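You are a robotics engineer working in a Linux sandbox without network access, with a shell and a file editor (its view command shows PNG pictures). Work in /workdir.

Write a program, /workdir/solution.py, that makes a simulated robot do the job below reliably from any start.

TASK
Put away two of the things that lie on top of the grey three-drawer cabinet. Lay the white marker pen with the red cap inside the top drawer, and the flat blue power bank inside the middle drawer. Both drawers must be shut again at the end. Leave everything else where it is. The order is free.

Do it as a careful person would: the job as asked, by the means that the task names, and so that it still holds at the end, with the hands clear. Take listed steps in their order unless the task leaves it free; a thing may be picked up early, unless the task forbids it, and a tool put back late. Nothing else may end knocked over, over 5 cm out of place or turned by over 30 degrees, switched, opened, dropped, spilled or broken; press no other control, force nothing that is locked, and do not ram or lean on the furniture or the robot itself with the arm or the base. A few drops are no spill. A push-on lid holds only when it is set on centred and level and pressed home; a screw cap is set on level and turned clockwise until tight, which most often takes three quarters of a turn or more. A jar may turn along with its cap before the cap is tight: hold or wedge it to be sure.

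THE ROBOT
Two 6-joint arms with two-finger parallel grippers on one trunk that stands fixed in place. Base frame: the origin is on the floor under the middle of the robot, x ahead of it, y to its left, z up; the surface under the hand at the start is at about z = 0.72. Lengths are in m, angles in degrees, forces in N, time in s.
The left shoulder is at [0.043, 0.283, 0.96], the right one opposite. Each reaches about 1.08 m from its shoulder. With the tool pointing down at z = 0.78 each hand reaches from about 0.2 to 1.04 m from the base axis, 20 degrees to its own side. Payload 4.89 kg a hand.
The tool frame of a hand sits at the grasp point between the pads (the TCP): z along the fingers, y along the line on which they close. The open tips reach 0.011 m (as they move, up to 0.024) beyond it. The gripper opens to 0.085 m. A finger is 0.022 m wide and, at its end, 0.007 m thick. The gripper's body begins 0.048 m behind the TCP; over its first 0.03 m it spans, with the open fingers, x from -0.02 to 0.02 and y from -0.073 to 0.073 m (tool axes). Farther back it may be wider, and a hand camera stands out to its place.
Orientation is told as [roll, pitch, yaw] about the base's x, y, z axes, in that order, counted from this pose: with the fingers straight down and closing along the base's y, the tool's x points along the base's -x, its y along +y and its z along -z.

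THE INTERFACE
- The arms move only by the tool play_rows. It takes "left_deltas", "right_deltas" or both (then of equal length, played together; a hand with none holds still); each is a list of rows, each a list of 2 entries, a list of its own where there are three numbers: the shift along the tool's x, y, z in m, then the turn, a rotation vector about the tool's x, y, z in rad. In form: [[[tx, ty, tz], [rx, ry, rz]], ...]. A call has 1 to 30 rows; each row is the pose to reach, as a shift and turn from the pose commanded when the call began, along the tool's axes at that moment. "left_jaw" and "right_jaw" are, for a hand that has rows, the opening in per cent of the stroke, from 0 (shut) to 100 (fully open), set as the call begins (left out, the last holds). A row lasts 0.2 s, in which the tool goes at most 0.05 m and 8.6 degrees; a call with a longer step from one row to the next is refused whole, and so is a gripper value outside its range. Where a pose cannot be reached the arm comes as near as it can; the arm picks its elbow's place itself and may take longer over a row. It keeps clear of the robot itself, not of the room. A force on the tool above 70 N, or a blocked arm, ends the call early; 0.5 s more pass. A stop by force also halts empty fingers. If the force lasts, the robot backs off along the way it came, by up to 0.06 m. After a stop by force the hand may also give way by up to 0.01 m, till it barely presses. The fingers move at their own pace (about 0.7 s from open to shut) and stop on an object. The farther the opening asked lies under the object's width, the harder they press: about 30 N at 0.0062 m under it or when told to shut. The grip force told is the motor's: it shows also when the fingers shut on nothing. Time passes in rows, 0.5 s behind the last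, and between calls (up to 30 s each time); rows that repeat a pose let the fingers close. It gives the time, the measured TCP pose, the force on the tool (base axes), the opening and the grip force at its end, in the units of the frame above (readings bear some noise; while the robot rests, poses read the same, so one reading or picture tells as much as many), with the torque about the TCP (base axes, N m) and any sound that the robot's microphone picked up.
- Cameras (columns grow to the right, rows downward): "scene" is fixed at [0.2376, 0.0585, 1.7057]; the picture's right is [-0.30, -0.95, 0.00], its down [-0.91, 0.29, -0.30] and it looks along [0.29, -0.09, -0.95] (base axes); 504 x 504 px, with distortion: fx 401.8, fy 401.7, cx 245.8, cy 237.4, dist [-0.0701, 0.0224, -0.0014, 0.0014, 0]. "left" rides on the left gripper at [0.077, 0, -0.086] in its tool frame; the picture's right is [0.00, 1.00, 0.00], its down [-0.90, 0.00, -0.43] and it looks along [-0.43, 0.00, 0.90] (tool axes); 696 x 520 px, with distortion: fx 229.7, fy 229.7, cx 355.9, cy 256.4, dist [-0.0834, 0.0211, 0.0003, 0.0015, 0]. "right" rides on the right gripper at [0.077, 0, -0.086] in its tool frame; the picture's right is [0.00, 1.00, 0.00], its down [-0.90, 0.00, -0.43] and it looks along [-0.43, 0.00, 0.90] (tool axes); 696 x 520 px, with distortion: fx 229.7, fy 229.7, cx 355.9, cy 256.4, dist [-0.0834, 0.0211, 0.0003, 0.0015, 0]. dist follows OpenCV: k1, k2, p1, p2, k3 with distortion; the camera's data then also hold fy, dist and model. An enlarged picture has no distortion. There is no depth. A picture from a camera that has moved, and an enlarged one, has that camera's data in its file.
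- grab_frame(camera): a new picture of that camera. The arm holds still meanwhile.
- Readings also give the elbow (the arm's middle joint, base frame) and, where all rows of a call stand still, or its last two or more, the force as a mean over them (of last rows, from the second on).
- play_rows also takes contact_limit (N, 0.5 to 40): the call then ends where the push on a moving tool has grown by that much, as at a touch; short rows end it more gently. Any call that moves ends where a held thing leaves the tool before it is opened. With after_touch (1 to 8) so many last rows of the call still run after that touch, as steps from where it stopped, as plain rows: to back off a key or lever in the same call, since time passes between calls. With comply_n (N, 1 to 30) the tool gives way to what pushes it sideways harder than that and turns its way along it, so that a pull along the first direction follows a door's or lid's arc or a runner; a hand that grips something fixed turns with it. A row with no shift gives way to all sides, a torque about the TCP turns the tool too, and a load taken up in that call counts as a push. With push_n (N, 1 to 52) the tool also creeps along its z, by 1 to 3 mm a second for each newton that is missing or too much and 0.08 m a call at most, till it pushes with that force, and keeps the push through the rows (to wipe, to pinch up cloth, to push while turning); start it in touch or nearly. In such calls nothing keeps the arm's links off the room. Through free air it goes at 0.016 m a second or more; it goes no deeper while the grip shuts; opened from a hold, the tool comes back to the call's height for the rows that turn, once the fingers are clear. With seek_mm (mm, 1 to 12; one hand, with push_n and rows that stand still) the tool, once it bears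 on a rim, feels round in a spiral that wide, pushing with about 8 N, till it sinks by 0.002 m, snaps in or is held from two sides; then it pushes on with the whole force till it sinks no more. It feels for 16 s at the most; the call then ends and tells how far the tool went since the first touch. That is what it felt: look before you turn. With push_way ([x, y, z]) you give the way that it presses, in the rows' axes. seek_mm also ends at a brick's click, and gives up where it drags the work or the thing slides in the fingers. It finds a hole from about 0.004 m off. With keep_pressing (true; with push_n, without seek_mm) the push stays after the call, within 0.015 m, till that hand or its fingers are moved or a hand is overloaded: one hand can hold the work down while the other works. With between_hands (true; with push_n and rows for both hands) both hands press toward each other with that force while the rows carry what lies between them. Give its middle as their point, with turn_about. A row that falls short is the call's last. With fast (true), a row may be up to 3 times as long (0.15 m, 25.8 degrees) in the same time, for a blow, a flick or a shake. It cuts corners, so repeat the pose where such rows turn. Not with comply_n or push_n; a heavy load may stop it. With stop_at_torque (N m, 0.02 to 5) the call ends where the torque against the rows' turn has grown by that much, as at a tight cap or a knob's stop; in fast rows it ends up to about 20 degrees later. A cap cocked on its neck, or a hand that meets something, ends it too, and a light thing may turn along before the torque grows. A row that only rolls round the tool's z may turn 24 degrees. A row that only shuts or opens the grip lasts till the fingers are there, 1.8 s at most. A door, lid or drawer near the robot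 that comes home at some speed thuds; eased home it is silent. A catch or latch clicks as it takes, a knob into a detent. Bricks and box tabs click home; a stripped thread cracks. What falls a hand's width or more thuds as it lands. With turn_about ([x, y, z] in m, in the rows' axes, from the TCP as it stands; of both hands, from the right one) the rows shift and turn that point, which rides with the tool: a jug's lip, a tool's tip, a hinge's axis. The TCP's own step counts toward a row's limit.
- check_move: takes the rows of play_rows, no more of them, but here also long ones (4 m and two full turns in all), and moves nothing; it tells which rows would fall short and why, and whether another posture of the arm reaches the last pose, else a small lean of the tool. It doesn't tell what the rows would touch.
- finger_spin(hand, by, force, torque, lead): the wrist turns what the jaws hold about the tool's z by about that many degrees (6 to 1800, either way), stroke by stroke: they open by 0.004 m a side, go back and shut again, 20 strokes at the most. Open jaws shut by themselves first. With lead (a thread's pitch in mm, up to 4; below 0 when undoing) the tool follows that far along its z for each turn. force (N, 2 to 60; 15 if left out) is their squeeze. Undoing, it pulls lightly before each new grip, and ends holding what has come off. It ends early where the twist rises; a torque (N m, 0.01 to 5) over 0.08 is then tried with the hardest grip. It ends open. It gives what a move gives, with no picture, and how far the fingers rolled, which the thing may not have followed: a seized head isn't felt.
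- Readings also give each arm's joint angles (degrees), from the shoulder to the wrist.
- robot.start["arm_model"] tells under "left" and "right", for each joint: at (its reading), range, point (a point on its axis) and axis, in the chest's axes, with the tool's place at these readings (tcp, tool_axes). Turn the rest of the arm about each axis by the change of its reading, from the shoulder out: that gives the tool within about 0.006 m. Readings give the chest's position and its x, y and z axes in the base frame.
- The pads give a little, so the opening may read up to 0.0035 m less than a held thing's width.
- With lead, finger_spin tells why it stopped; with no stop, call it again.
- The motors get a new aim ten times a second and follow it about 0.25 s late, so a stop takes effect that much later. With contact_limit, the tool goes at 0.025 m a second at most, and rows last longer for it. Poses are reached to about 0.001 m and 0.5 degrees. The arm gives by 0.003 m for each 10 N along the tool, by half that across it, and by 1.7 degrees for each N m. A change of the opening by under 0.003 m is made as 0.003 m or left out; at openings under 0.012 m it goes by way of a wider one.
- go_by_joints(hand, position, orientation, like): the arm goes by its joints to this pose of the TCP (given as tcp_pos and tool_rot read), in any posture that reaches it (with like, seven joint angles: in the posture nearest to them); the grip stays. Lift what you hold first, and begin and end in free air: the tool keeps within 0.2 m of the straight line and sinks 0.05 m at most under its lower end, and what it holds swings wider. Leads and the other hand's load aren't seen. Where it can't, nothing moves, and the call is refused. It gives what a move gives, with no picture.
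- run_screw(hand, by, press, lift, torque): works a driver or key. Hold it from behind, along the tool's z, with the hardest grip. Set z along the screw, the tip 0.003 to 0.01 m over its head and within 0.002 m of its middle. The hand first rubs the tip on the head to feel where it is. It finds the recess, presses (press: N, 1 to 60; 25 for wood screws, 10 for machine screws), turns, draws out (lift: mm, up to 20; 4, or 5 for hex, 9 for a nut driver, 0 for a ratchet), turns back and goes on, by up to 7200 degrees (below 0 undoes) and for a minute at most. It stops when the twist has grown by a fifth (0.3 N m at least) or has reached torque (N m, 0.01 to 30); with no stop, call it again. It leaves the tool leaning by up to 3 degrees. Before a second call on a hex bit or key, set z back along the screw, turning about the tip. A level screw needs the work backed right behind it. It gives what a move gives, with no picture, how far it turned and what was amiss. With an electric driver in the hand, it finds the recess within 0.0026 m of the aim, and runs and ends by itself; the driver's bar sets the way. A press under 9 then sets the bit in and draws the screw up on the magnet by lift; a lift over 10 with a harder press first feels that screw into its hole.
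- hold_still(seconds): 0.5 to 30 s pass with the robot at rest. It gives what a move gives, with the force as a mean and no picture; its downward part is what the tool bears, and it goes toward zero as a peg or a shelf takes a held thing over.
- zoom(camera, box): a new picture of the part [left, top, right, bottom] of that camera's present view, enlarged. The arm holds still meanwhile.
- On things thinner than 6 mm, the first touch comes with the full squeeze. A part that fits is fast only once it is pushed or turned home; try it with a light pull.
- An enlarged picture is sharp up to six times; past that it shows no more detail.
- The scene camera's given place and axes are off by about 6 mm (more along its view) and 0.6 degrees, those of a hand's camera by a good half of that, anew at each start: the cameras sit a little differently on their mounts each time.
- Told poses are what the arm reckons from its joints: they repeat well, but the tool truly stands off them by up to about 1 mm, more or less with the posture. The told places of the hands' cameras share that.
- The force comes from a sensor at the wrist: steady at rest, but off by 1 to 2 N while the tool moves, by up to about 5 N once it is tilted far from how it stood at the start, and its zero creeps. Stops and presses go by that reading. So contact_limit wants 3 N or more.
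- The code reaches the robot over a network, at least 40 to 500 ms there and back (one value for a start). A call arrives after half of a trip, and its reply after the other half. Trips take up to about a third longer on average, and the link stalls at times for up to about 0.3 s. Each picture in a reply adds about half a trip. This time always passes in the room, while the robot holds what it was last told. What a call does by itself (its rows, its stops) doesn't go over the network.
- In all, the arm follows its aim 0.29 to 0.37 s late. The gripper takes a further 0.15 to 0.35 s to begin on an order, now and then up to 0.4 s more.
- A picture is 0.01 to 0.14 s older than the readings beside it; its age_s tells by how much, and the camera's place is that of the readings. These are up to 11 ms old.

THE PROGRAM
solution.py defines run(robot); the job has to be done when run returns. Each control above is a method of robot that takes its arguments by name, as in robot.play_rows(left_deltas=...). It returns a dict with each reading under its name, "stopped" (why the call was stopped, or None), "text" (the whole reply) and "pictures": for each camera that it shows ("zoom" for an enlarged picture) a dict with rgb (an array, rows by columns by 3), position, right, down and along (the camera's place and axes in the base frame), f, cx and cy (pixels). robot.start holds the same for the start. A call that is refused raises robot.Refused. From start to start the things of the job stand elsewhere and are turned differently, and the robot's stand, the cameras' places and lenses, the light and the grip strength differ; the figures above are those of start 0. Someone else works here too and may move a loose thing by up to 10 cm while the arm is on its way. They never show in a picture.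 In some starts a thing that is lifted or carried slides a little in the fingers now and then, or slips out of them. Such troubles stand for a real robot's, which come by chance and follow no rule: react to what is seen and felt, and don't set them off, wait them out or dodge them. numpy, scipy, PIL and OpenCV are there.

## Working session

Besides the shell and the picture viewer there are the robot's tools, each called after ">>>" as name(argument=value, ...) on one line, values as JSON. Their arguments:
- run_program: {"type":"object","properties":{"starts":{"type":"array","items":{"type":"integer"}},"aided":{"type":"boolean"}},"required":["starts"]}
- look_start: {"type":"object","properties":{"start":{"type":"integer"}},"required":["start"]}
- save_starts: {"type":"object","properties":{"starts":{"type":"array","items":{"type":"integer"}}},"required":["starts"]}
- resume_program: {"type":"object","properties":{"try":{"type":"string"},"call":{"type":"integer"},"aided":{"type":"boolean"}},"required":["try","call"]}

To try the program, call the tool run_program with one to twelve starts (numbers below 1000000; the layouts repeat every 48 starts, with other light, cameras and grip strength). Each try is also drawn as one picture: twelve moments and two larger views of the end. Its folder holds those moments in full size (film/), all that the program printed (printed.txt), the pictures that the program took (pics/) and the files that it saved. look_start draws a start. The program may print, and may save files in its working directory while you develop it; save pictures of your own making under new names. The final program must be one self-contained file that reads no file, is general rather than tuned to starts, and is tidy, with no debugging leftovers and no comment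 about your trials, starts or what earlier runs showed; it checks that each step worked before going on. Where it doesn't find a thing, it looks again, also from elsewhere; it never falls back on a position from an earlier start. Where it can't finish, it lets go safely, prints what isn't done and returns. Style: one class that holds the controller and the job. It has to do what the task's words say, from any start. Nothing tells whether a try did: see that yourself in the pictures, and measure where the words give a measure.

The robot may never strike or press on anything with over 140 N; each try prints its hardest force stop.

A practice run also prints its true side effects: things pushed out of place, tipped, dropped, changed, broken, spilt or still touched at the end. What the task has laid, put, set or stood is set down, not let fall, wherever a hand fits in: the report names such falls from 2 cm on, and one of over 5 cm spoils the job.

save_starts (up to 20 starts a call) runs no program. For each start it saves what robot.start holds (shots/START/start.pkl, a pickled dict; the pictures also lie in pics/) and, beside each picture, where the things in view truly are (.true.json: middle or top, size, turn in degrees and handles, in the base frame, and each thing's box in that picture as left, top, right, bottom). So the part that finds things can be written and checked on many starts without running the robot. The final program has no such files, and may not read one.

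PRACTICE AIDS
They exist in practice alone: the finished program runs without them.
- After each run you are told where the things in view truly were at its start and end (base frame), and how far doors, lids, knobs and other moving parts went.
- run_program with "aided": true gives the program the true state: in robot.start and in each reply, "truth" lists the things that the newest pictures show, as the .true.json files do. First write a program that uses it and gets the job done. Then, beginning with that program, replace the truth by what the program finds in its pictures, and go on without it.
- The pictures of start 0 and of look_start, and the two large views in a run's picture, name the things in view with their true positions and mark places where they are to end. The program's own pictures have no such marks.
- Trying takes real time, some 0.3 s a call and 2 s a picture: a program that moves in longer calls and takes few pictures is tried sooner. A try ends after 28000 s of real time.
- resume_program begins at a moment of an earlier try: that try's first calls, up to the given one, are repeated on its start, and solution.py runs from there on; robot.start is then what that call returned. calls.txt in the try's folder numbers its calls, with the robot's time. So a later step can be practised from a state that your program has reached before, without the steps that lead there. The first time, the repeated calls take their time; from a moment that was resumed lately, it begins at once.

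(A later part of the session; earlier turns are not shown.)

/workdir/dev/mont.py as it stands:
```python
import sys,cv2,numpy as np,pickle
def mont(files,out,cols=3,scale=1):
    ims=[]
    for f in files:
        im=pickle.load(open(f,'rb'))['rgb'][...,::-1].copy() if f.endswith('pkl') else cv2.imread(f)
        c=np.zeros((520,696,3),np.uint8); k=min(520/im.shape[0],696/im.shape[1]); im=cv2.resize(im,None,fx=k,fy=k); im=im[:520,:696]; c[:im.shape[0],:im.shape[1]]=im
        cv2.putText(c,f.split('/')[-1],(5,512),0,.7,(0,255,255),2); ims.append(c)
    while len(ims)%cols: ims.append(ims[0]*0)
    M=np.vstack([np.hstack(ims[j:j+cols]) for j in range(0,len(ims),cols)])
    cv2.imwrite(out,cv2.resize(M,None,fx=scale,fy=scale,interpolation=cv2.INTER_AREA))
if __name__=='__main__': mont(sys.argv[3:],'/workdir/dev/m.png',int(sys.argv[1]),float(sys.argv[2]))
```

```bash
        self.views = [self.make_view(*item) for item in robot.start["pictures"].items()]
        self.lens = {view.camera: view for view in self.views}
        self.mount = {hand: inv(self.tool(hand)) @ self.lens[hand].told for hand in SIDE}
        self.mount_error = {hand: np.zeros(6) for hand in SIDE}
        self.top = self.make_surface("cabinet top", BACK, FRONT, HALF_WIDTH, floor=TOP, rim=TOP)
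        self.drawers = {
            name: self.make_surface(f"{name} drawer", INNER_BACK, INNER_FRONT, INNER_HALF, **data)
            for name, data in DRAWERS.items()}
        self.things = [self.make_thing(**data) for data in THINGS]
        self.hand = None
        self.load = None

    @staticmethod
    def make_view(camera, picture):
        axes = np.column_stack([picture["right"], picture["down"], picture["along"]])
        colour = np.log(picture["rgb"].astype(np.float32) + 12)
        return Record(camera=camera, told=rigid(picture["position"], axes),
                      colour=cv2.GaussianBlur(colour, (0, 0), 0.7),
                      size=np.array(colour.shape[1::-1]),
                      focal=np.array([picture["f"], picture.get("fy", picture["f"])]),
                      centre=np.array([picture["cx"], picture["cy"]]),
                      distortion=picture.get("dist", np.zeros(5)))

    @staticmethod
    def make_surface(name, back, front, half, **data):
        """A level face on which things lie; what has not been seen of it counts as cluttered."""
        x, y = np.meshgrid(np.arange(back, front, CELL), np.arange(-half, half, CELL), indexing="ij")
        return Record(name=name, cells=vector(x, y, 0), area=(back, front, -half, half), travel=0.0,
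                      clutter=np.ones(x.shape, bool), layers=[], eyes=[],
                      hover=max(0.08, data["rim"] - data["floor"] + 0.03), **data)

    @staticmethod
    def make_thing(size, **data):
        """A thing, with spheres that fill it; its frame lies under its middle, x along it."""
        length, width, height = size
        x, y = combinations(np.linspace(height - length, length - height, 8) / 2,
                            np.linspace(height - width, width - height, round(width / height)) / 2)
        return Record(length=length, width=width, height=height, balls=vector(x, y, height / 2),
                      surface=None, lie=None, laid=False, **data)

    # ---- Readings

    def tool(self, hand):
        turn = Rotation.from_euler("xyz", self.state[f"{hand}_tool_rot"], degrees=True)
        return rigid(self.state[f"{hand}_tcp_pos"], turn.as_matrix() * (-1, 1, -1))

    def joints(self, hand):
        return np.delete(self.state[f"{hand}_joint angles"], 2)

    def opening(self, hand):
        return min(max(self.state[f"{hand}_width"], 0), STROKE)

    def holds(self, hand, width):
        return width - 0.006 < self.opening(hand) < width + 0.005

    # ---- Model of the room

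    def surface_frame(self, surface):
        return self.cabinet @ pose((surface.travel, 0, surface.floor))

    def solids(self):
        """The furniture as boxes in the cabinet's frame, with the drawers as they stand."""
        boxes = FURNITURE + [(FRONT, BAR / 2, -0.086, 0.086, z - BAR / 2, z + BAR / 2)
                             for z in HANDLE_HEIGHTS]
        for drawer in self.drawers.values():
            if drawer.travel > 0.005:
                out, bottom, face = drawer.travel, drawer.panel[0], FRONT + drawer.travel
                boxes += [
                    (face, out + BAR / 2, -0.086, 0.086,
                     drawer.handle - BAR / 2, drawer.handle + BAR / 2),
                    (face - PANEL, face, -HALF_WIDTH, HALF_WIDTH, *drawer.panel),
                    (INNER_FRONT + out, face, -0.21, 0.21, bottom, drawer.rim),
                    (FRONT, face, -0.21, -INNER_HALF, bottom, drawer.rim),
                    (FRONT, face, INNER_HALF, 0.21, bottom, drawer.rim),
                    (FRONT, face, -0.21, 0.21, bottom, drawer.floor)]
        return boxes

    def map_obstacles(self, surface, clutter):
        """Distance maps of the clutter on a surface, each with the height that it may have."""
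        tall = cv2.morphologyEx(clutter.astype(np.uint8), cv2.MORPH_OPEN, disc(0.036)) > 0
        if surface is self.top:
            layers = [(clutter, FLAT_HEIGHT), (tall, CLUTTER_HEIGHT)]
        else:
            layers = [(np.pad(clutter[1:-1, 1:-1], 1, constant_values=True), CLUTTER_HEIGHT)]
        surface.layers = [(CELL * (ndimage.distance_transform_edt(~mask) - 0.5), height)
                          for mask, height in layers if mask.any()]

    def clutter_distance(self, surface, points):
        """Distance from points, given in a surface's frame, to the things on that surface."""
        cell = (points[..., :2] - surface.cells[0, 0, :2]) / CELL
        index = np.rint(cell).clip(0, np.array(surface.clutter.shape) - 1).astype(int)
        beyond = CELL * norm(cell - index, axis=-1)
        nearest = np.ones(points.shape[:-1])
        for field, height in surface.layers:
            level = np.hypot(field[index[..., 0], index[..., 1]], beyond)
            nearest = np.minimum(nearest, np.hypot(level, (points[..., 2] - height).clip(0)))
        return nearest

    def clearance(self, hand, joints, opening, load=None, touching=None, other=PARKED):
        """Room that the arm, the hand and its load have beyond their margins.

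        While the hand is touching a surface or drawer, its pads and load only mind the loose
        things there. Otherwise it keeps above the height that any loose thing may have.
        """
        tools, links = forward_kinematics(hand, joints)
        body, pads = gripper_spheres(opening)
        spheres = np.concatenate([body, pads] + ([] if load is None else [load]))
        centres = np.concatenate([links, apply(tools, spheres[:, :3])], -2)
        boxes = self.solids() + [
            (s.area[0] + s.travel, s.area[1] + s.travel, *s.area[2:], s.floor, s.floor + CLUTTER_HEIGHT)
            for s in (self.top, *self.drawers.values()) if touching is None]
        gaps = box_distance(apply(inv(self.cabinet), centres), boxes)
        if touching is not None:
            gaps[..., len(LINKS) + len(body):] = 1
            gaps = np.minimum(gaps, self.clutter_distance(
                touching, apply(inv(self.surface_frame(touching)), centres)))

        idle = "left" if hand == "right" else "right"
        idle_tool, idle_links = forward_kinematics(idle, other)
        idle_arm = np.vstack([idle_links, SHOULDER[idle], apply(idle_tool, UP * [[-0.09], [-0.02]])])
        own = np.concatenate([box_distance(centres[..., :len(LINKS), :], TRUNK), np.minimum(
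            box_distance(centres[..., len(LINKS):, :], TRUNK) - ARM_MARGIN,
            sphere_distance(centres[..., len(LINKS):, :], links[..., :INNER_LINKS, :],
                            LINKS[:INNER_LINKS, 5] + ARM_MARGIN))], -1)
        own = np.minimum(own, sphere_distance(centres, idle_arm, np.r_[LINKS[:, 5], 0.09, 0.11, 0.08]))
        radii = np.r_[LINKS[:, 5] + ARM_MARGIN, spheres[:, 3] + HAND_MARGIN]
        return (np.minimum(gaps, own) - radii).min(-1)

    def slack(self, hand, tools, opening, load=None, touching=None):
        """Reach and room to spare at tool poses; positive where the arm can take them."""
        joints, spare = inverse_kinematics(hand, tools)
        near = spare > -0.002
        if near.any():
            room = self.clearance(hand, joints[near], opening, load, touching)
            spare[near] = np.minimum(spare[near], room)
        return spare

    def approach_slack(self, hand, tools, opening, surface, load=None):
        """Slack on the straight way down to working poses on a surface."""
        hovers = backed_off(tools, surface.hover)
        spare = self.slack(hand, tools, opening, load, surface)
        for share, touching in ((0.3, surface), (0.7, None), (1, None)):
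            near = spare > 0
            between = tools[near] + share * (hovers[near] - tools[near])
            spare[near] = np.minimum(spare[near], self.slack(hand, between, opening, load, touching))
        return spare

    def above_furniture(self, tools):
        """Whether a thing that slipped from the fingers would land on the top or in a drawer."""
        x, y, z = np.moveaxis((inv(self.cabinet) @ tools)[..., :3, 3], -1, 0)
        front = INNER_FRONT + max(drawer.travel for drawer in self.drawers.values())
        half = np.where(x < FRONT, HALF_WIDTH - 0.01, INNER_HALF - 0.02)
        return (x > BACK) & (x < front) & (abs(y) < half) & (z < TOP + 0.16)

    def route(self, hand, goal, opening, tethered):
        """Joint angles to pass on a free way to the goal, from a lazily checked road map."""
        start = self.joints(hand)
        other = self.joints("left" if hand == "right" else "right")

        def room(joints):
            gaps = self.clearance(hand, joints, opening, self.load, other=other)
            astray = tethered & ~self.above_furniture(forward_kinematics(hand, joints)[0])
            return np.where(astray, -1, gaps)

        count, draw = 500, self.random
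        blend = start + draw.uniform(-0.5, 1.5, (count, 1)).clip(0, 1) * (goal - start)
        spread = draw.choice([0, 0.3, 1], (count, 1))
        tools = forward_kinematics(hand, blend + spread * draw.normal(0, 15, (count, 6)))[0]
        tools[:, :3, 3] += spread * draw.normal(0, 0.1, (count, 3))
        tools[:, 2, 3] += 0.5 * draw.random(count) ** 2
        nodes, spare = inverse_kinematics(hand, tools)
        nodes = nodes[(spare > 0) & (room(nodes) > TRAVEL_MARGIN)][:120]
        nodes = np.vstack([start, goal, nodes])
        needed = np.minimum(room(nodes) - 0.002, TRAVEL_MARGIN)
        places = forward_kinematics(hand, nodes)[0][:, :3, 3]
        cost = 4 + norm(nodes[:, None] - nodes, axis=-1) / 15 + norm(places[:, None] - places, axis=-1) / FREE
        checked = set()
        for _ in range(400 if needed.min() > -0.5 else 0):
            previous = dijkstra(cost, indices=1, return_predecessors=True)[1]
            if previous[0] < 0:
                break
            way = [0]
            while way[-1] != 1:
                way.append(previous[way[-1]])
            for a, b in set(zip(way, way[1:])) - checked:
                steps = 3 + int(abs(nodes[a] - nodes[b])[:4].sum() + abs(nodes[a] - nodes[b])[4:].sum() / 3)
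                if room(np.linspace(nodes[a], nodes[b], steps)).min() < min(needed[a], needed[b]):
                    cost[a, b] = cost[b, a] = np.inf
                    break
                checked.add((a, b))
            else:
                return nodes[way]
        return None

    # ---- Moving

    def play(self, hand, poses, opening=None, **options):
        """One call through the given tool poses; tells whether it was stopped early."""
        shifts, turns = split(inv(self.tool(hand)) @ poses)
        options[f"{hand}_deltas"] = np.stack([shifts, turns], 1).tolist()
        if opening is not None:
            options[f"{hand}_jaw"] = float(100 * opening / STROKE)
        self.state = self.robot.play_rows(**options)
        return bool(self.state["stopped"])

    def set_jaws(self, hand, opening):
        self.play(hand, self.tool(hand)[None], opening)

    def follow(self, hand, path, step, opening=None, **options):
        """Follow path(0..1), easing in and out; tells whether a touch ended a guarded move."""
        poses = path(np.linspace(0, 1, 41))
        shifts, turns = split(inv(poses[:-1]) @ poses[1:])
        turn_step = np.radians(7.5) * min(1, step / LADEN)
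        length = 40 * max(norm(shifts, axis=-1).max() / step, norm(turns, axis=-1).max() / turn_step)
        pieces = int(max(length / 27, norm(turns, axis=-1).sum() / 2.6)) + 1
        rows = np.arange(1, int(length / pieces) + 4)
        progress = np.minimum(np.minimum(rows, rows[::-1]), 3).cumsum()
        for piece in range(pieces):
            if self.play(hand, path((piece + progress / progress[-1]) / pieces), opening, **options):
                if "contact_limit" in options:
                    return True
                raise Trouble(self.state["stopped"])
        shift, turn = split(inv(poses[-1]) @ self.tool(hand))
        if not options and (norm(shift) > 0.008 or norm(turn) > 0.06):
            raise Trouble(f"the {hand} arm fell short")
        return False

    def line(self, hand, goal, step, opening=None, **options):
        start = self.tool(hand)
        shift, turn = split(inv(start) @ goal)
        return self.follow(hand, lambda s: start @ pose(s[:, None] * shift, s[:, None] * turn),
                           step, opening, **options)

    def go_to_joints(self, hand, goal, opening=None):
        laden = self.load is not None
        widest = max(self.opening(hand), opening or 0)
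        for tethered in (laden, laden, False, False, False):
            way = self.route(hand, goal, widest, tethered)
            if way is not None:
                break
        else:
            raise Trouble(f"no free way for the {hand} arm")
        way[0] = inverse_kinematics(hand, self.tool(hand))[0]
        for a, b in zip(way, way[1:]):
            self.follow(hand, lambda s: forward_kinematics(hand, a + s[:, None] * (b - a))[0],
                        LADEN if laden else FREE, opening)

    def park(self, hand):
        if abs(self.joints(hand) - PARKED).max() > 3:
            self.go_to_joints(hand, PARKED)

    def go_to(self, hand, goal, opening=None):
        """Bring one hand to a pose through free air, with the other out of the way."""
        self.park("left" if hand == "right" else "right")
        self.hand = hand
        self.go_to_joints(hand, inverse_kinematics(hand, goal)[0], opening)

    # ---- Seeing

    def camera_pose(self, view):
        error = self.mount_error.get(view.camera, np.zeros(6))
        return view.told @ pose(error[:3], error[3:])

    def past_fingers(self, hand, points):
        """Whether points, in the frame of a hand's camera, are in sight past the open gripper."""
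        eye, rays = self.mount[hand][:3, 3], points @ self.mount[hand][:3, :3].T
        _, y, z = np.moveaxis(eye + rays * eye[0] / np.maximum(-rays[..., :1], 1e-6), -1, 0)
        return (z > 0.031) | ((abs(y) < 0.033) & (z > -0.028))

    def take_picture(self, camera, box=None):
        if box is None:
            picture = self.robot.grab_frame(camera=camera)["pictures"][camera]
        else:
            picture = self.robot.zoom(camera=camera, box=box)["pictures"]["zoom"]
        self.views.append(self.make_view(camera, picture))
        return self.views[-1]

    def search_cabinet(self):
        """Rough pose of the cabinet: the rectangle of its size with the most edge along it."""
        cell, count = 0.005, 400
        axis = (np.arange(count) - count / 2) * cell
        middle = np.array([0.7, 0, TOP])
        plane = middle + vector(axis[:, None], axis, 0)
        fields = []
        for view in self.views[-6:]:
            points = apply(inv(self.camera_pose(view)), plane)
            flat = sample(cv2.GaussianBlur(view.colour, (0, 0), 0.7), to_pixels(view, points))
            gradient = (cv2.Sobel(flat, -1, 0, 1) + 1j * cv2.Sobel(flat, -1, 1, 0)) / 8
            valid = ndimage.binary_erosion(in_picture(view, points), iterations=2)
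            fields.append(valid * (gradient**2).sum(-1) / ((abs(gradient) ** 2).sum(-1) + 0.0012))
        long, wide = round((FRONT - BACK) / 2 / cell), round(HALF_WIDTH / cell)
        found = []
        for yaw in np.arange(0, 180, 1.5):
            turn, sides = cv2.getRotationMatrix2D((count / 2, count / 2), -yaw, 1), 0
            for field in fields:
                aligned = (field * np.exp(-2j * np.radians(yaw))).real.astype(np.float32)
                aligned = cv2.warpAffine(aligned, turn, (count, count))
                ends = ndimage.maximum_filter1d(cv2.blur(aligned, (2 * wide, 1)), 5, axis=0)
                flanks = ndimage.maximum_filter1d(cv2.blur(-aligned, (1, 2 * long)), 5, axis=1)
                sides += np.clip([np.roll(ends, long, 0), np.roll(ends, -long, 0),
                                  np.roll(flanks, wide, 1), np.roll(flanks, -wide, 1)], 0, None)
            score = cv2.GaussianBlur(np.sqrt(sides).mean(0), (0, 0), 1)
            i, j = np.unravel_index(score.argmax(), score.shape)
            found.append((score[i, j], pose(middle * (1, 1, 0), UP * np.radians(yaw))
                          @ pose((axis[i], axis[j], 0))))
        centre = max(found, key=lambda item: item[0])[1]
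        if centre[:3, 0] @ centre[:3, 3] > 0:
            centre = centre @ pose(turn=UP * np.pi)
        return centre @ pose(AHEAD * -(BACK + FRONT) / 2)

    def search_mount(self, hand):
        """Rough shift of a hand's camera on its mount, from the dark outline of the gripper."""
        view, edges = self.lens[hand], apply(inv(self.mount[hand]), GRIPPER_EDGES)
        offsets, steps = np.arange(-30, 30.1, 0.5), np.linspace(-0.012, 0.012, 25)
        normals, gradients = edge_profiles(view, edges, offsets)
        shifts, middles = vector(*combinations(steps, steps, steps)), edges.mean(1)
        moved = to_pixels(view, middles - shifts[:, None]) - to_pixels(view, middles)
        score = sum(np.interp(offset, offsets, np.tanh(gradient.mean(-1) / 0.1))
                    for offset, gradient in zip((moved * normals).sum(-1).T, gradients))
        return np.r_[shifts[(score - (norm(shifts, axis=-1) / 0.012) ** 2).argmax()], 0, 0, 0]

    def fit_outlines(self, reaches):
        """Fit the cabinet's pose and the cameras' mounts to the edges of the top and the fingers.

        Tells what share of the top's outline the newest picture shows where it should be.
        """
        views = [view for view in self.views if view.camera in SIDE]
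        views, offsets, guess = views[:2] + views[2:][-6:], np.arange(-30, 30.1, 0.5), self.cabinet
        spread = np.r_[0.02, 0.02, 0.03, np.tile(np.repeat([0.004, 0.006], 3), 2)]

        def adopt(values):
            self.cabinet = guess @ pose((*values[:2], 0), UP * values[2])
            self.mount_error = dict(zip(SIDE, values[3:].reshape(2, 6)))

        def edges(view):
            to_camera = inv(self.camera_pose(view))
            tool = view.told @ inv(self.mount[view.camera])
            return np.concatenate([apply(to_camera @ self.cabinet, OUTLINE),
                                   apply(to_camera @ tool, GRIPPER_EDGES)])

        def measure(view, reach):
            ends, gripper = edges(view), np.arange(len(OUTLINE) + len(GRIPPER_EDGES)) >= len(OUTLINE)
            used = in_picture(view, ends).all(1) & (gripper | self.past_fingers(view.camera, ends).all(1))
            if not used.any():
                return None
            normals, gradients = edge_profiles(view, ends[used], offsets)
            middles, strength = ends[used].mean(1), norm(gradients, axis=-1) * view.focal[0] / 400
            window = np.where(gripper[used], 0.001, reach / 2) / norm(middles, axis=-1)
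            window = np.maximum(window * view.focal[0], 1.5)[:, None]
            peaks = strength >= ndimage.maximum_filter1d(strength, 3, axis=1)
            best = (peaks * np.tanh(strength / 0.04) * np.exp(-0.5 * (offsets / window) ** 2)).argmax(1)
            a, b, c = (strength[np.arange(len(best)), best.clip(1, len(offsets) - 2) + k] for k in (-1, 0, 1))
            offset = offsets[best] + (0.25 * (a - c) / np.minimum(a - 2 * b + c, -1e-6)).clip(-0.25, 0.25)
            return Record(view=view, used=used, normals=normals, weights=np.tanh(b / 0.03),
                          pixels=to_pixels(view, middles) + normals * offset[:, None])

        def misfit(seen):
            expected = to_pixels(seen.view, edges(seen.view)[seen.used].mean(1))
            return ((expected - seen.pixels) * seen.normals).sum(-1) * 230 / seen.view.focal[0]

        def residuals(values, measured, scale):
            adopt(values)
            errors = np.concatenate([misfit(seen) * seen.weights for seen in measured]) / scale
            return np.r_[np.sign(errors) * np.sqrt(np.log1p(errors**2)) * scale / 0.5, values / spread]

        values = np.r_[0, 0, 0, self.mount_error["left"], self.mount_error["right"]]
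        for reach in reaches:
            measured = [seen for seen in (measure(view, reach) for view in views) if seen]
            values = least_squares(residuals, values, x_scale=spread, max_nfev=12,
                                   args=(measured, 120 * reach)).x
            adopt(values)
        newest = measured[-1]
        outline = newest.used[:len(OUTLINE)].sum()
        return ((abs(misfit(newest)) < 1) & (newest.weights > 0.3))[:outline].sum() / len(OUTLINE)

    def rectify(self, view, surface, height):
        """The picture on a surface's cells at some height, relative to the surface's own colour."""
        points = apply(self.surface_frame(surface), surface.cells + UP * height)
        camera = self.camera_pose(view)
        local = apply(inv(camera), points)
        to_cabinet = inv(self.cabinet)
        seen = (in_picture(view, local) & self.past_fingers(view.camera, local)
                & ~hidden((to_cabinet @ camera)[:3, 3], apply(to_cabinet, points), self.solids()))
        colour = sample(view.colour, to_pixels(view, local))
        return colour - (np.median(colour[seen], 0) if seen.any() else 0), seen

    def find_clutter(self, view, surface):
        """Cells that are seen, those with anything on them, and those with more than a shadow."""
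        colour, seen = self.rectify(view, surface, 0.004)
        seen = ndimage.binary_erosion(seen, iterations=3, border_value=1)
        colour = cv2.GaussianBlur(colour, (0, 0), 0.8)
        shade = colour.mean(-1)
        solid = (np.ptp(colour, axis=-1) > 0.3) | (shade < -1)
        edge = np.hypot(cv2.Sobel(shade, -1, 0, 1), cv2.Sobel(shade, -1, 1, 0)) / 8 > 0.035
        edge[:3] = edge[-3:] = edge[:, :3] = edge[:, -3:] = False
        labels, count = ndimage.label((solid | edge) & seen)
        marks = (np.bincount(labels.ravel()) > 12)[labels] & (labels > 0)
        anything = cv2.morphologyEx(marks.astype(np.uint8), cv2.MORPH_CLOSE, disc(0.018)) > 0
        return seen, anything, solid & anything

    def match(self, view, surface, thing):
        """Pose of a thing in a surface's frame, by its colour patches, or None."""
        colour, seen = self.rectify(view, surface, thing.height / 2)
        red, green, blue = np.moveaxis(colour, -1, 0)
        cues = dict(red=(red - np.maximum(green, blue) - 0.25) / 0.4,
                    blue=(blue - np.maximum(red, green) - 0.12) / 0.3,
                    white=(colour.min(-1) - ndimage.median_filter(green[::4, ::4], 9).repeat(4, 0)
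                           .repeat(4, 1)[:len(red), :red.shape[1]] - 0.05) / 0.25)
        names = list(dict.fromkeys(patch[0] for patch in thing.patches))
        maps = [cv2.GaussianBlur((cues[name].clip(0, 1) * seen).astype(np.float32), (0, 0), 1) for name in names]
        x, y = combinations(*(np.linspace(-1, 1, int(size / 0.003) + 7) * (size / 2 + 0.009)
                              for size in (thing.length, thing.width)))
        weights = []
        for name in names:
            depth = np.max([np.minimum(np.minimum(x - low, high - x), thing.width / 2 - abs(y))
                            for colour_name, low, high in thing.patches if colour_name == name], 0)
            weight = np.tanh(depth / 0.003) * (depth > -0.0095)
            weights.append(weight / weight.clip(0).sum())

        def scores(guesses):
            points = apply(pose(guesses * (1, 1, 0), guesses * UP), vector(x, y, 0))
            cells = ((points[..., :2] - surface.cells[0, 0, :2]) / CELL)[..., ::-1]
            return np.array([sample(cue, cells) @ weight for cue, weight in zip(maps, weights)])

        spots = surface.cells[::3, ::3][maps[0][::3, ::3] > 0.5]
        if not len(spots):
            return None
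        spots = spots[::len(spots) // 200 + 1]
        index, yaw = combinations(np.arange(len(spots)), np.radians(np.arange(0, 360, 12)))
        lead = np.mean(thing.patches[0][1:])
        guesses = spots[index] + vector(-lead * np.cos(yaw), -lead * np.sin(yaw), yaw)
        steps = vector(*combinations(*[np.linspace(-1, 1, 5)] * 3)) * (0.008, 0.008, 0.16)
        for scale in (1, 0.6, 0.3, 0.15, 0.07, 0):
            best = guesses[scores(guesses).sum(0).argmax()]
            guesses = best + steps * scale
        self.last_score = scores(best[None])[:, 0]
        return pose(best * (1, 1, 0), best * UP) if scores(best[None])[0, 0] > 0.55 else None

    def examine(self, view, surface, thing):
        """Update a surface's clutter from a picture; tells whether the thing lies there."""
        seen, anything, solid = self.find_clutter(view, surface)
        surface.clutter[seen] = anything[seen]
        clutter, lie = surface.clutter, self.match(view, surface, thing)
        if lie is not None:
            thing.surface, thing.lie = surface, lie
            outside = abs(apply(inv(lie), surface.cells)[..., :2]) - (thing.length / 2, thing.width / 2)
            away = norm(outside.clip(0), axis=-1)
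            clutter = np.where(away < 0.022, solid & (away > 0.009), clutter)
        self.map_obstacles(surface, clutter)
        return lie is not None

    def choose_view(self, surface):
        """A hand and a tool pose, unlike the last ones, that show much of a surface from above."""
        count, draw = 2500, self.random
        points = apply(self.surface_frame(surface), surface.cells[4::25, 4::25].reshape(-1, 3))
        to_cabinet = inv(self.cabinet)
        if surface is not self.top:
            points = points[apply(to_cabinet, points)[:, 0] > FRONT]
        lean, bearing, roll = np.sqrt(draw.random(count)) * 0.75, *draw.uniform(0, 2 * np.pi, (2, count))
        axes = (pose(turn=vector(np.cos(bearing), np.sin(bearing), 0) * lean[:, None])
                @ pointing(roll, 0))[:, :3, :3]
        eyes = points.mean(0) - axes[..., 2] * draw.uniform(0.35, 0.62, (count, 1))
        rays = eyes[:, None] - points
        distance = norm(rays, axis=-1)
        quality = rays[..., 2] / distance**1.3 * ~hidden(
            apply(to_cabinet, eyes), apply(to_cabinet, points), self.solids())
        stale = sum(norm(eyes - eye, axis=-1) < 0.12 for eye in surface.eyes[-2:])
        options = []
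        for hand in SIDE:
            tools = rigid(eyes, axes) @ pose(-self.mount[hand][:3, 3])
            local = apply(inv(tools @ self.mount[hand]), points)
            shown = in_picture(self.lens[hand], local) & self.past_fingers(hand, local)
            effort = abs(inverse_kinematics(hand, tools)[0] - self.joints(hand)).max(-1)
            score = (quality * shown).mean(-1) - 0.0006 * effort - 0.15 * stale + 0.1 * (hand == self.hand)
            score[self.slack(hand, tools, STROKE) < 0.025] = -np.inf
            options.append((score.max(), hand, tools[score.argmax()], eyes[score.argmax()]))
        score, hand, tool, eye = max(options, key=lambda option: option[0])
        if score == -np.inf:
            raise Trouble(f"no view of the {surface.name}")
        surface.eyes.append(eye)
        return hand, tool, points

    def survey(self, surface):
        """An enlarged picture of a whole surface."""
        hand, tool, points = self.choose_view(surface)
        self.go_to(hand, tool, STROKE)
        lens = self.lens[hand]
        pixels = to_pixels(lens, apply(inv(tool @ self.mount[hand]), points))
        box = np.r_[np.maximum(pixels.min(0) - 35, 0), np.minimum(pixels.max(0) + 35, lens.size)]
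        return self.take_picture(hand, box.astype(int).tolist())

    def find_cabinet(self):
        self.mount_error = {hand: self.search_mount(hand) for hand in SIDE}
        for heading in (-30, 0, -55, None):
            self.cabinet = self.search_cabinet()
            self.fit_outlines((0.02, 0.012, 0.006))
            view = self.survey(self.top)
            if self.fit_outlines((0.02, 0.012, 0.006, 0.004)) > 0.5:
                return view
            for hand in SIDE if heading is not None else ():
                self.go_to_joints(hand, np.array([heading, -5, 85, 55, 90, 0]), STROKE)
            for camera in self.lens:
                self.take_picture(camera)
        raise Trouble("the cabinet was not found")

    def find_thing(self, thing, surfaces):
        """Look for a thing on each of the surfaces, from several places if need be."""
        for _ in range(3):
            for surface in surfaces:
                if self.examine(self.survey(surface), surface, thing):
                    return
        raise Trouble(f"the {thing.name} was not found")

    # ---- Drawers

    def drawer_holds(self, drawer):
        """Ways to hold a shut drawer: its bar from above and in front, or its panel's top edge."""
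        holds = []
        for lean, swing, flip in zip(*combinations((35, 45, 55), range(-45, 46, 15), (90, -90))):
            tool = (pose(UP * drawer.handle, ACROSS * np.radians(lean))
                    @ pointing(*np.radians([flip, swing])) @ pose(UP * (0.014 - tip_reach(BAR))))
            holds.append((tool, BAR, abs(lean - 45) / 3 + abs(swing)))
        for y, swing, flip in zip(*combinations((-0.16, 0, 0.16), range(-45, 46, 15), (90, -90))):
            tool = (pose((FRONT - PANEL / 2, y, drawer.panel[1])) @ pointing(*np.radians([flip, swing]))
                    @ pose(UP * (0.017 - tip_reach(PANEL))))
            holds.append((tool, PANEL, 10 + abs(swing)))
        tools, widths, awkward = map(np.array, zip(*holds))
        return self.cabinet @ tools, widths, awkward

    def choose_hold(self, drawer, goal):
        """The hand and hold that take a drawer farthest toward the goal, and the travel reached."""
        tools, widths, awkward = self.drawer_holds(drawer)
        start, options = drawer.travel, []
        for hand in SIDE:
            spare, reached = np.ones(len(tools)), np.full(len(tools), start)
            room = np.zeros(len(tools))
            for k, travel in enumerate(np.linspace(start, goal, int(abs(goal - start) / 0.02) + 2)):
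                drawer.travel = travel
                moved = pose(self.cabinet[:3, 0] * travel) @ tools
                spare = np.minimum(spare, self.slack(hand, moved, 0.04, touching=drawer))
                away = self.slack(hand, moved @ pose(UP * -0.07), 0.04)
                if k == 0:
                    spare = np.minimum(spare, away)
                good = np.minimum(spare, away) > 0
                reached[good], room[good] = travel, np.minimum(spare, away)[good]
            drawer.travel = start
            effort = abs(inverse_kinematics(hand, pose(self.cabinet[:3, 0] * start) @ tools)[0]
                         - self.joints(hand)).max(-1)
            score = (abs(reached - start) + 0.1 * (reached == goal) + room.clip(0, 0.015)
                     - 0.0002 * awkward - 0.00005 * effort + 0.01 * (hand == self.hand))
            best = score.argmax()
            options.append((score[best], hand, tools[best], widths[best], reached[best]))
        return max(options, key=lambda option: option[0])[1:]

    def shift_drawer(self, drawer, hand, hold, width, goal):
        """Take hold of a drawer, move it to the given travel and let go."""
        axis = self.cabinet[:3, 0]
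        grip = pose(axis * drawer.travel) @ hold
        self.go_to(hand, grip @ pose(UP * -0.07), width + 0.024)
        try:
            self.line(hand, grip @ pose(UP * -0.03), GENTLE)
            if self.line(hand, grip, FEELING, contact_limit=8):
                raise Trouble(f"the fingers met something at the {drawer.name}")
            self.set_jaws(hand, 0)
            if not self.holds(hand, width):
                raise Trouble(f"no hold on the {drawer.name}")
            origin = pose(axis * -drawer.travel) @ self.tool(hand)
            try:
                if drawer.travel < 0.01 < goal:
                    self.line(hand, pose(axis * 0.012) @ origin, FEELING)
                if abs(max(goal, 0.015) - drawer.travel) > 0.005:
                    self.line(hand, pose(axis * max(goal, 0.015)) @ origin, GENTLE, comply_n=12)
                home = goal == 0 and self.line(hand, pose(axis * -0.012) @ self.tool(hand) @ pose()
                                               if False else pose(axis * -0.012) @ origin,
                                               FEELING * 0.8, contact_limit=12)
            finally:
                drawer.travel = max(axis @ (self.tool(hand) - origin)[:3, 3], 0)
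            if not self.holds(hand, width):
                raise Trouble(f"the hold on the {drawer.name} slipped")
            if home and drawer.travel < 0.006:
                drawer.travel = 0
        finally:
            self.set_jaws(hand, width + 0.024)
            self.line(hand, self.tool(hand) @ pose(UP * -0.07), LADEN)

    def move_drawer(self, drawer, goal):
        """Open a drawer to about the given travel, or shut it, changing hold as need be."""
        drawer.layers = []
        for _ in range(6):
            if drawer.travel == goal or (goal and drawer.travel > goal - 0.025):
                return
            hand, hold, width, reached = self.choose_hold(drawer, goal)
            if reached != goal and abs(reached - drawer.travel) < 0.015:
                break
            try:
                self.shift_drawer(drawer, hand, hold, width, reached)
            except Trouble as trouble:
                print(f"Trying again: {trouble}.")
        if goal == 0 < drawer.travel or drawer.travel < goal / 2:
            raise Trouble(f"the {drawer.name} could not be moved")

    # ---- Things

    @staticmethod
    def grip_on(thing, tilt, shift):
        """Tool pose in a thing's frame, with the pads' lowest corner just above its underside."""
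        tilt, reach = np.radians(tilt), tip_reach(thing.width)
        height = 0.002 + reach * np.cos(tilt) + PAD * abs(np.sin(tilt))
        return pose(vector(shift - (reach - PAD) * np.sin(tilt), 0, height)) @ pointing(0 * tilt, tilt)

    def load_spheres(self, thing, grip):
        return np.c_[apply(inv(grip), thing.balls), np.full(len(thing.balls), thing.height / 2)]

    def footprint_room(self, thing, surface, lies):
        """Room around a thing at these poses on a surface, to the clutter and the edges."""
        balls = apply(lies, thing.balls)
        back, front, _, half = surface.area
        edge = np.minimum(np.minimum(balls[..., 0] - back, front - balls[..., 0]), half - abs(balls[..., 1]))
        return np.minimum(self.clutter_distance(surface, balls), edge).min(-1) - thing.height / 2

    def plan_picks(self, thing, lies):
        """All ways to grip a thing at each of the given poses, best first."""
        picks, frame = [], self.surface_frame(thing.surface)
        for hand in SIDE:
            for skew in thing.skews:
                index, tilt, shift, turn, flip = combinations(
                    np.arange(len(lies)), TILTS, thing.shifts, sorted({-skew, skew}), (0, 180))
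                gripped = (lies[index] @ pose(turn=vector(0, 0, np.radians(flip))) @ pose(vector(shift, 0, 0),
                           vector(0, 0, np.radians(turn))) @ pose(vector(-shift, 0, 0)))
                tools = frame @ gripped @ self.grip_on(thing, tilt, shift)
                slant = np.radians(skew)
                opening = min(thing.opening / np.cos(slant) + 0.028 * np.tan(slant), STROKE)
                spare = self.approach_slack(hand, tools, opening, thing.surface)
                if skew:
                    spare = np.minimum(spare, self.footprint_room(thing, thing.surface, gripped) + 0.005)
                effort = abs(inverse_kinematics(hand, tools)[0] - self.joints(hand)).max(-1)
                score = (spare.clip(max=0.012) - 0.0001 * abs(tilt) - 0.00015 * skew - 0.1 * abs(shift)
                         - 0.00002 * effort)
                picks += [Record(hand=hand, index=index[k], tilt=tilt[k], shift=shift[k], tool=tools[k],
                                 opening=opening, score=score[k]) for k in np.flatnonzero(spare > 0)]
        return sorted(picks, key=lambda pick: -pick.score)

    def free_spots(self, thing, surface):
        """Poses at which a thing would lie clear of all else on a surface, and their room."""
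        places = surface.cells[::5, ::5].reshape(-1, 3)
        spots, rooms = [], []
        for yaw in np.radians(np.arange(0, 360, 15)):
            lies = pose(places, UP * yaw)
            room = self.footprint_room(thing, surface, lies).clip(max=0.03)
            best = np.argsort(-room - 0.008 * self.random.random(len(room)))[:30]
            spots.append(lies[best[room[best] > 0.003]])
            rooms.append(room[best[room[best] > 0.003]])
        return np.concatenate(spots), np.concatenate(rooms)

    def plan_place(self, thing, pick, surface, spots, rooms):
        """The best of the spots at which to lay down a thing that is gripped like this, or None."""
        if not len(spots):
            return None
        grip = self.grip_on(thing, pick.tilt, pick.shift)
        tools = self.surface_frame(surface) @ spots @ grip
        spare = self.approach_slack(pick.hand, tools, min(thing.width + 0.016, STROKE), surface,
                                    self.load_spheres(thing, grip))
        effort = abs(inverse_kinematics(pick.hand, tools)[0]
                     - inverse_kinematics(pick.hand, pick.tool)[0]).max(-1)
        score = np.where(spare > 0, spare.clip(max=0.015) + 0.5 * rooms - 0.00003 * effort, -np.inf)
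        return Record(tool=tools[score.argmax()], score=score.max()) if spare.max() > 0 else None

    def plan_transfer(self, thing, surface, lies, penalties=0):
        """The best pick, among the given poses of a thing, for which there is a place too."""
        spots, rooms = self.free_spots(thing, surface)
        penalties = np.broadcast_to(penalties, len(lies))
        picks = sorted(self.plan_picks(thing, lies), key=lambda pick: penalties[pick.index] - pick.score)
        places, best = {}, None
        for pick in picks:
            kind = (pick.hand, pick.tilt, pick.shift)
            if kind not in places and (best is None or len(places) < 12):
                places[kind] = self.plan_place(thing, pick, surface, spots, rooms)
            if places.get(kind):
                pick.place = places[kind].tool
                pick.total = pick.score + places[kind].score - penalties[pick.index]
                best = pick if best is None or pick.total > best.total else best
        return best

    def plan_slide(self, thing, drawer):
        """How to slide a flat thing, under the finger tips, to where it can be picked up."""
        surface, steps = thing.surface, np.arange(0.01, 0.26, 0.01)
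        bearing = np.radians(np.arange(0, 360, 15))[:, None]
        moves = vector(np.cos(bearing) * steps, np.sin(bearing) * steps, 0)
        room = np.minimum.accumulate(self.footprint_room(thing, surface, pose(moves) @ thing.lie), 1)
        free = room > min(0.004, self.footprint_room(thing, surface, thing.lie) - 0.002)
        moves, room = moves[free], room[free]
        penalties = 0.04 * norm(moves, axis=-1) - 0.5 * room.clip(max=0.015)
        pick = self.plan_transfer(thing, drawer, pose(moves) @ thing.lie, penalties) if free.any() else None
        if pick is None:
            return None
        frame, options = self.surface_frame(surface), []
        move = frame[:3, :3] @ moves[pick.index]
        tilt, heading, x, y = combinations(np.radians([0, -15, -30, -40, -48]), bearing,
                                           (-0.03, 0, 0.03), (-0.015, 0, 0.015))
        tools = (frame @ thing.lie @ pose(vector(x, y, thing.height)) @ pointing(heading, tilt)
                 @ pose(vector(PAD * np.sign(tilt), 0, 0) * -1 + UP * -tip_reach(0)))
        for hand in SIDE:
            spare = np.min([self.approach_slack(hand, pose(move * share) @ tools, 0, surface)
                            for share in (0, 0.5, 1)], 0)
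            score = np.where(spare > 0, spare.clip(max=0.015) - 0.005 * abs(tilt) - 0.3 * np.hypot(x, y), -np.inf)
            options.append(Record(hand=hand, tool=tools[score.argmax()], move=move, score=score.max()))
        best = max(options, key=lambda option: option.score)
        return best if best.score > -np.inf else None

    def slide(self, plan):
        hand, hover = plan.hand, backed_off(plan.tool, 0.08)
        self.line(hand, hover, LADEN, 0)
        self.line(hand, pose(UP * 0.015) @ plan.tool, GENTLE)
        try:
            touched = self.line(hand, pose(UP * -0.008) @ plan.tool, FEELING * 0.6, contact_limit=5)
            if not touched or self.tool(hand)[2, 3] > plan.tool[2, 3] + 0.006:
                raise Trouble("the fingers did not come down on the thing")
            self.line(hand, self.tool(hand), FEELING, push_n=8, push_way=(-self.tool(hand)[2, :3]).tolist())
            self.line(hand, pose(plan.move) @ self.tool(hand), 0.009, push_n=8,
                      push_way=(-self.tool(hand)[2, :3]).tolist())
        finally:
            self.line(hand, pose(UP * 0.01) @ self.tool(hand), GENTLE)
            self.line(hand, backed_off(self.tool(hand), 0.07), LADEN, STROKE)

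    def transfer(self, thing, plan, drawer):
        """Pick a thing up from under the hand and lay it down in the drawer."""
        hand, hover = plan.hand, backed_off(plan.tool, thing.surface.hover)
        self.line(hand, hover, LADEN, plan.opening)
        self.line(hand, plan.tool + 0.3 * (hover - plan.tool), GENTLE)
        touched = self.line(hand, plan.tool, FEELING, contact_limit=6)
        if not touched or self.tool(hand)[2, 3] < plan.tool[2, 3] + 0.003:
            self.set_jaws(hand, 0)
        if not self.holds(hand, thing.width):
            self.set_jaws(hand, plan.opening)
            self.line(hand, hover, LADEN)
            raise Trouble(f"the fingers missed the {thing.name}")
        self.load = self.load_spheres(thing, self.grip_on(thing, plan.tilt, plan.shift))
        thing.laid = False
        self.line(hand, hover, GENTLE)
        self.check_load(hand, thing)
        self.go_to(hand, backed_off(plan.place, drawer.hover))
        self.check_load(hand, thing)
        self.lay_down(hand, thing, plan.place, drawer)
        thing.laid = True

    def check_load(self, hand, thing):
        if not self.holds(hand, thing.width):
            raise Trouble(f"the {thing.name} slipped from the fingers")

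    def lay_down(self, hand, thing, place, surface):
        hover = backed_off(place, surface.hover)
        self.line(hand, place + 0.035 / surface.hover * (hover - place), GENTLE)
        for force in (4, 10):
            self.line(hand, pose(UP * -0.005) @ place, FEELING, contact_limit=force)
            self.check_load(hand, thing)
            if self.tool(hand)[2, 3] < place[2, 3] + 0.004:
                break
        self.set_jaws(hand, min(thing.width + 0.016, STROKE))
        self.load = None
        self.line(hand, hover, LADEN)

    def plan_step(self, thing, drawer):
        plan = self.plan_transfer(thing, drawer, thing.lie[None])
        if plan is None and thing.slides:
            plan = self.plan_slide(thing, drawer)
        return plan

    def put_away(self, thing):
        """Bring a thing into its open drawer, looking again after every step."""
        drawer = self.drawers[thing.drawer]
        self.examine(self.survey(drawer), drawer, thing)
        known, close = thing.lie is not None, False
        for _ in range(16):
            try:
                if not known:
                    self.find_thing(thing, (drawer, self.top) if thing.laid else (self.top, drawer))
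                    known, close = True, False
                if thing.surface is drawer and thing.laid:
                    return
                plan = self.plan_step(thing, drawer)
                if plan is None:
                    raise Trouble(f"no way to grip the {thing.name}")
                hover = backed_off(plan.tool, thing.surface.hover)
                shift, turn = split(inv(self.tool(plan.hand)) @ hover)
                if not close or norm(shift) > 0.05 or norm(turn) > 0.5:
                    self.go_to(plan.hand, hover, STROKE)
                elif hasattr(plan, "move"):
                    self.slide(plan)
                else:
                    known = False
                    self.transfer(thing, plan, drawer)
                    continue
                known = close = self.examine(self.take_picture(plan.hand), thing.surface, thing)
            except Trouble as trouble:
                print(f"Trying again: {trouble}.")
                known, self.load = False, None
        raise Trouble(f"the {thing.name} could not be put away")

    def run(self):
        view = self.find_cabinet()
        for thing in self.things:
            drawer = self.drawers[thing.drawer]
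            self.examine(view, self.top, thing)
            self.move_drawer(drawer, drawer.pull)
            self.put_away(thing)
            self.move_drawer(drawer, 0)
        for hand in SIDE:
            self.park(hand)


def run(robot):
    Job(robot).run()
E
cat > t_kin.py <<'E'
from core import *
import kin
np.set_printoptions(precision=4,suppress=True,linewidth=200)
rng=np.random.default_rng(1)
q=rng.uniform(JOINT_RANGE[0],JOINT_RANGE[1],(1000,6))
for h in SIDE:
    T,L=forward_kinematics(h,q); P,R=kin.fk(h,q); print(abs(T[:,:3,3]-P).max(),abs(T[:,:3,:3]-R).max())
    j,s=inverse_kinematics(h,T); ok=s>0; print(ok.mean(),np.mean(abs(j-q)[ok].max(1)<1e-3), abs(forward_kinematics(h,j[ok])[0]-T[ok]).max())
print(pointing(0.,0.),pointing(0.,.5),tip_reach(np.array([.085,.068,.018,0])))
for q in ([-6.7,82.3,138.3,257.1,52.9,50.7],[-15.8,80.2,138.8,249.2,47.9,41.0],[2,31.1,136.7,208.9,58.7,58.8],[-25.8,107.5,118.4,247.2,43.4,28.3]):
    T,L=forward_kinematics('left',np.array(q)); print(box_distance(L,TRUNK[:1])-LINKS[:,5])
E
python3 t_kin.py
```

```text
4.440892098500626e-16 6.661338147750939e-16
0.669 0.9372197309417041 2.3869795029440866e-15
4.440892098500626e-16 6.661338147750939e-16
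0.669 0.9372197309417041 2.3869795029440866e-15
[[-1.  0.  0.  0.]
 [ 0.  1.  0.  0.]
 [-0.  0. -1.  0.]
 [ 0.  0.  0.  1.]] [[-0.8776  0.      0.4794  0.    ]
 [ 0.      1.      0.      0.    ]
 [-0.4794  0.     -0.8776  0.    ]
 [ 0.      0.      0.      1.    ]] [0.0111 0.0172 0.025  0.0249]
[0.0967 0.1113 0.1498 0.2042 0.2666 0.3332 0.3275 0.3216 0.2775 0.2334 0.1905 0.1498 0.1127 0.0811 0.0504 0.0198 0.0172 0.0271 0.0233 0.0745 0.1224 0.1036 0.1334 0.1577]
[0.0985 0.1202 0.1637 0.2194 0.2813 0.3467 0.3336 0.3202 0.2749 0.2311 0.1885 0.1477 0.1102 0.0789 0.0502 0.0215 0.0155 0.0387 0.0436 0.0977 0.1476 0.1284 0.1582 0.1826]
[0.1328 0.197  0.2613 0.3273 0.396  0.4665 0.467  0.4674 0.428  0.3868 0.3471 0.3092 0.2739 0.2422 0.2152 0.1946 0.1952 0.1927 0.176  0.2405 0.3002 0.2893 0.2937 0.3019]
[0.075  0.0711 0.0995 0.1474 0.2044 0.2657 0.2406 0.216  0.1842 0.1526 0.1219 0.0941 0.077  0.0752 0.0894 0.1153 0.1147 0.12   0.1296 0.135  0.156  0.1352 0.1805 0.2178]
```

```bash
cd /workdir/dev; cat >> t_kin.py <<'E'
    print(L[13:18])
E
python3 t_kin.py | tail -26; grep -n "" ../runs/005_start9/calls.txt | head -14; grep -h "leant\|robot's body" ../runs/005_start[025]/printed.txt | sort | uniq -c | sort -rn | head -20 | cut -c1-330; ls ../runs/005_start9/film; python3 mont.py 3 0.9 ../runs/005_start9/film/0[2-7]*
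```

```text
 [-0.4794  0.     -0.8776  0.    ]
 [ 0.      0.      0.      1.    ]] [0.0111 0.0172 0.025  0.0249]
[0.0967 0.1113 0.1498 0.2042 0.2666 0.3332 0.3275 0.3216 0.2775 0.2334 0.1905 0.1498 0.1127 0.0811 0.0504 0.0198 0.0172 0.0271 0.0233 0.0745 0.1224 0.1036 0.1334 0.1577]
[[0.2871 0.4396 0.7913]
 [0.2564 0.436  0.7553]
 [0.2257 0.4324 0.7193]
 [0.2232 0.4543 0.7193]
 [0.2331 0.3699 0.7193]]
[0.0985 0.1202 0.1637 0.2194 0.2813 0.3467 0.3336 0.3202 0.2749 0.2311 0.1885 0.1477 0.1102 0.0789 0.0502 0.0215 0.0155 0.0387 0.0436 0.0977 0.1476 0.1284 0.1582 0.1826]
[[0.2849 0.4764 0.8014]
 [0.2562 0.4683 0.7646]
 [0.2275 0.4601 0.7277]
 [0.2215 0.4813 0.7277]
 [0.2447 0.3995 0.7277]]
[0.1328 0.197  0.2613 0.3273 0.396  0.4665 0.467  0.4674 0.428  0.3868 0.3471 0.3092 0.2739 0.2422 0.2152 0.1946 0.1952 0.1927 0.176  0.2405 0.3002 0.2893 0.2937 0.3019]
[[0.3419 0.4032 1.0335]
 [0.3519 0.4028 0.9871]
 [0.3619 0.4025 0.9408]
 [0.3627 0.4244 0.9408]
 [0.3597 0.3395 0.9408]]
[0.075  0.0711 0.0995 0.1474 0.2044 0.2657 0.2406 0.216  0.1842 0.1526 0.1219 0.0941 0.077  0.0752 0.0894 0.1153 0.1147 0.12   0.1296 0.135  0.156  0.1352 0.1805 0.2178]
[[0.2359 0.4972 0.6254]
 [0.2052 0.4824 0.5924]
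 [0.1745 0.4676 0.5594]
 [0.165  0.4874 0.5594]
 [0.2019 0.4109 0.5594]]
1:1 2.5 s play_rows
2:2 4.0 s play_rows
3:3 5.2 s play_rows
4:4 7.7 s play_rows
5:5 9.6 s play_rows
6:6 12.9 s play_rows
7:7 15.1 s play_rows
8:8 15.2 s zoom
9:9 17.3 s play_rows
10:10 17.4 s zoom
11:11 19.4 s play_rows
12:12 19.5 s zoom
13:13 21.2 s play_rows
14:14 22.6 s play_rows
      2    TEXT ["left hand out of reach, approached as far as the arm can: row 12 (row 12: the arm would meet the robot's body; short by 0.004 m and 0.0 degrees)", "left joints allow a turn about the tool's z of: [220.0, -120.0]"]
      1    TEXT ["left hand out of reach, approached as far as the arm can: row 15 (row 15: the arm would meet the robot's body; short by 0.02 m and 0.0 degrees)", "left joints allow a turn about the tool's z of: [230.0, -110.0]"]
00_0s.png
01_5s.png
02_13s.png
03_19s.png
04_24s.png
05_32s.png
06_45s.png
07_50s.png
08_57s.png
09_63s.png
10_69s.png
11_69s.png
```

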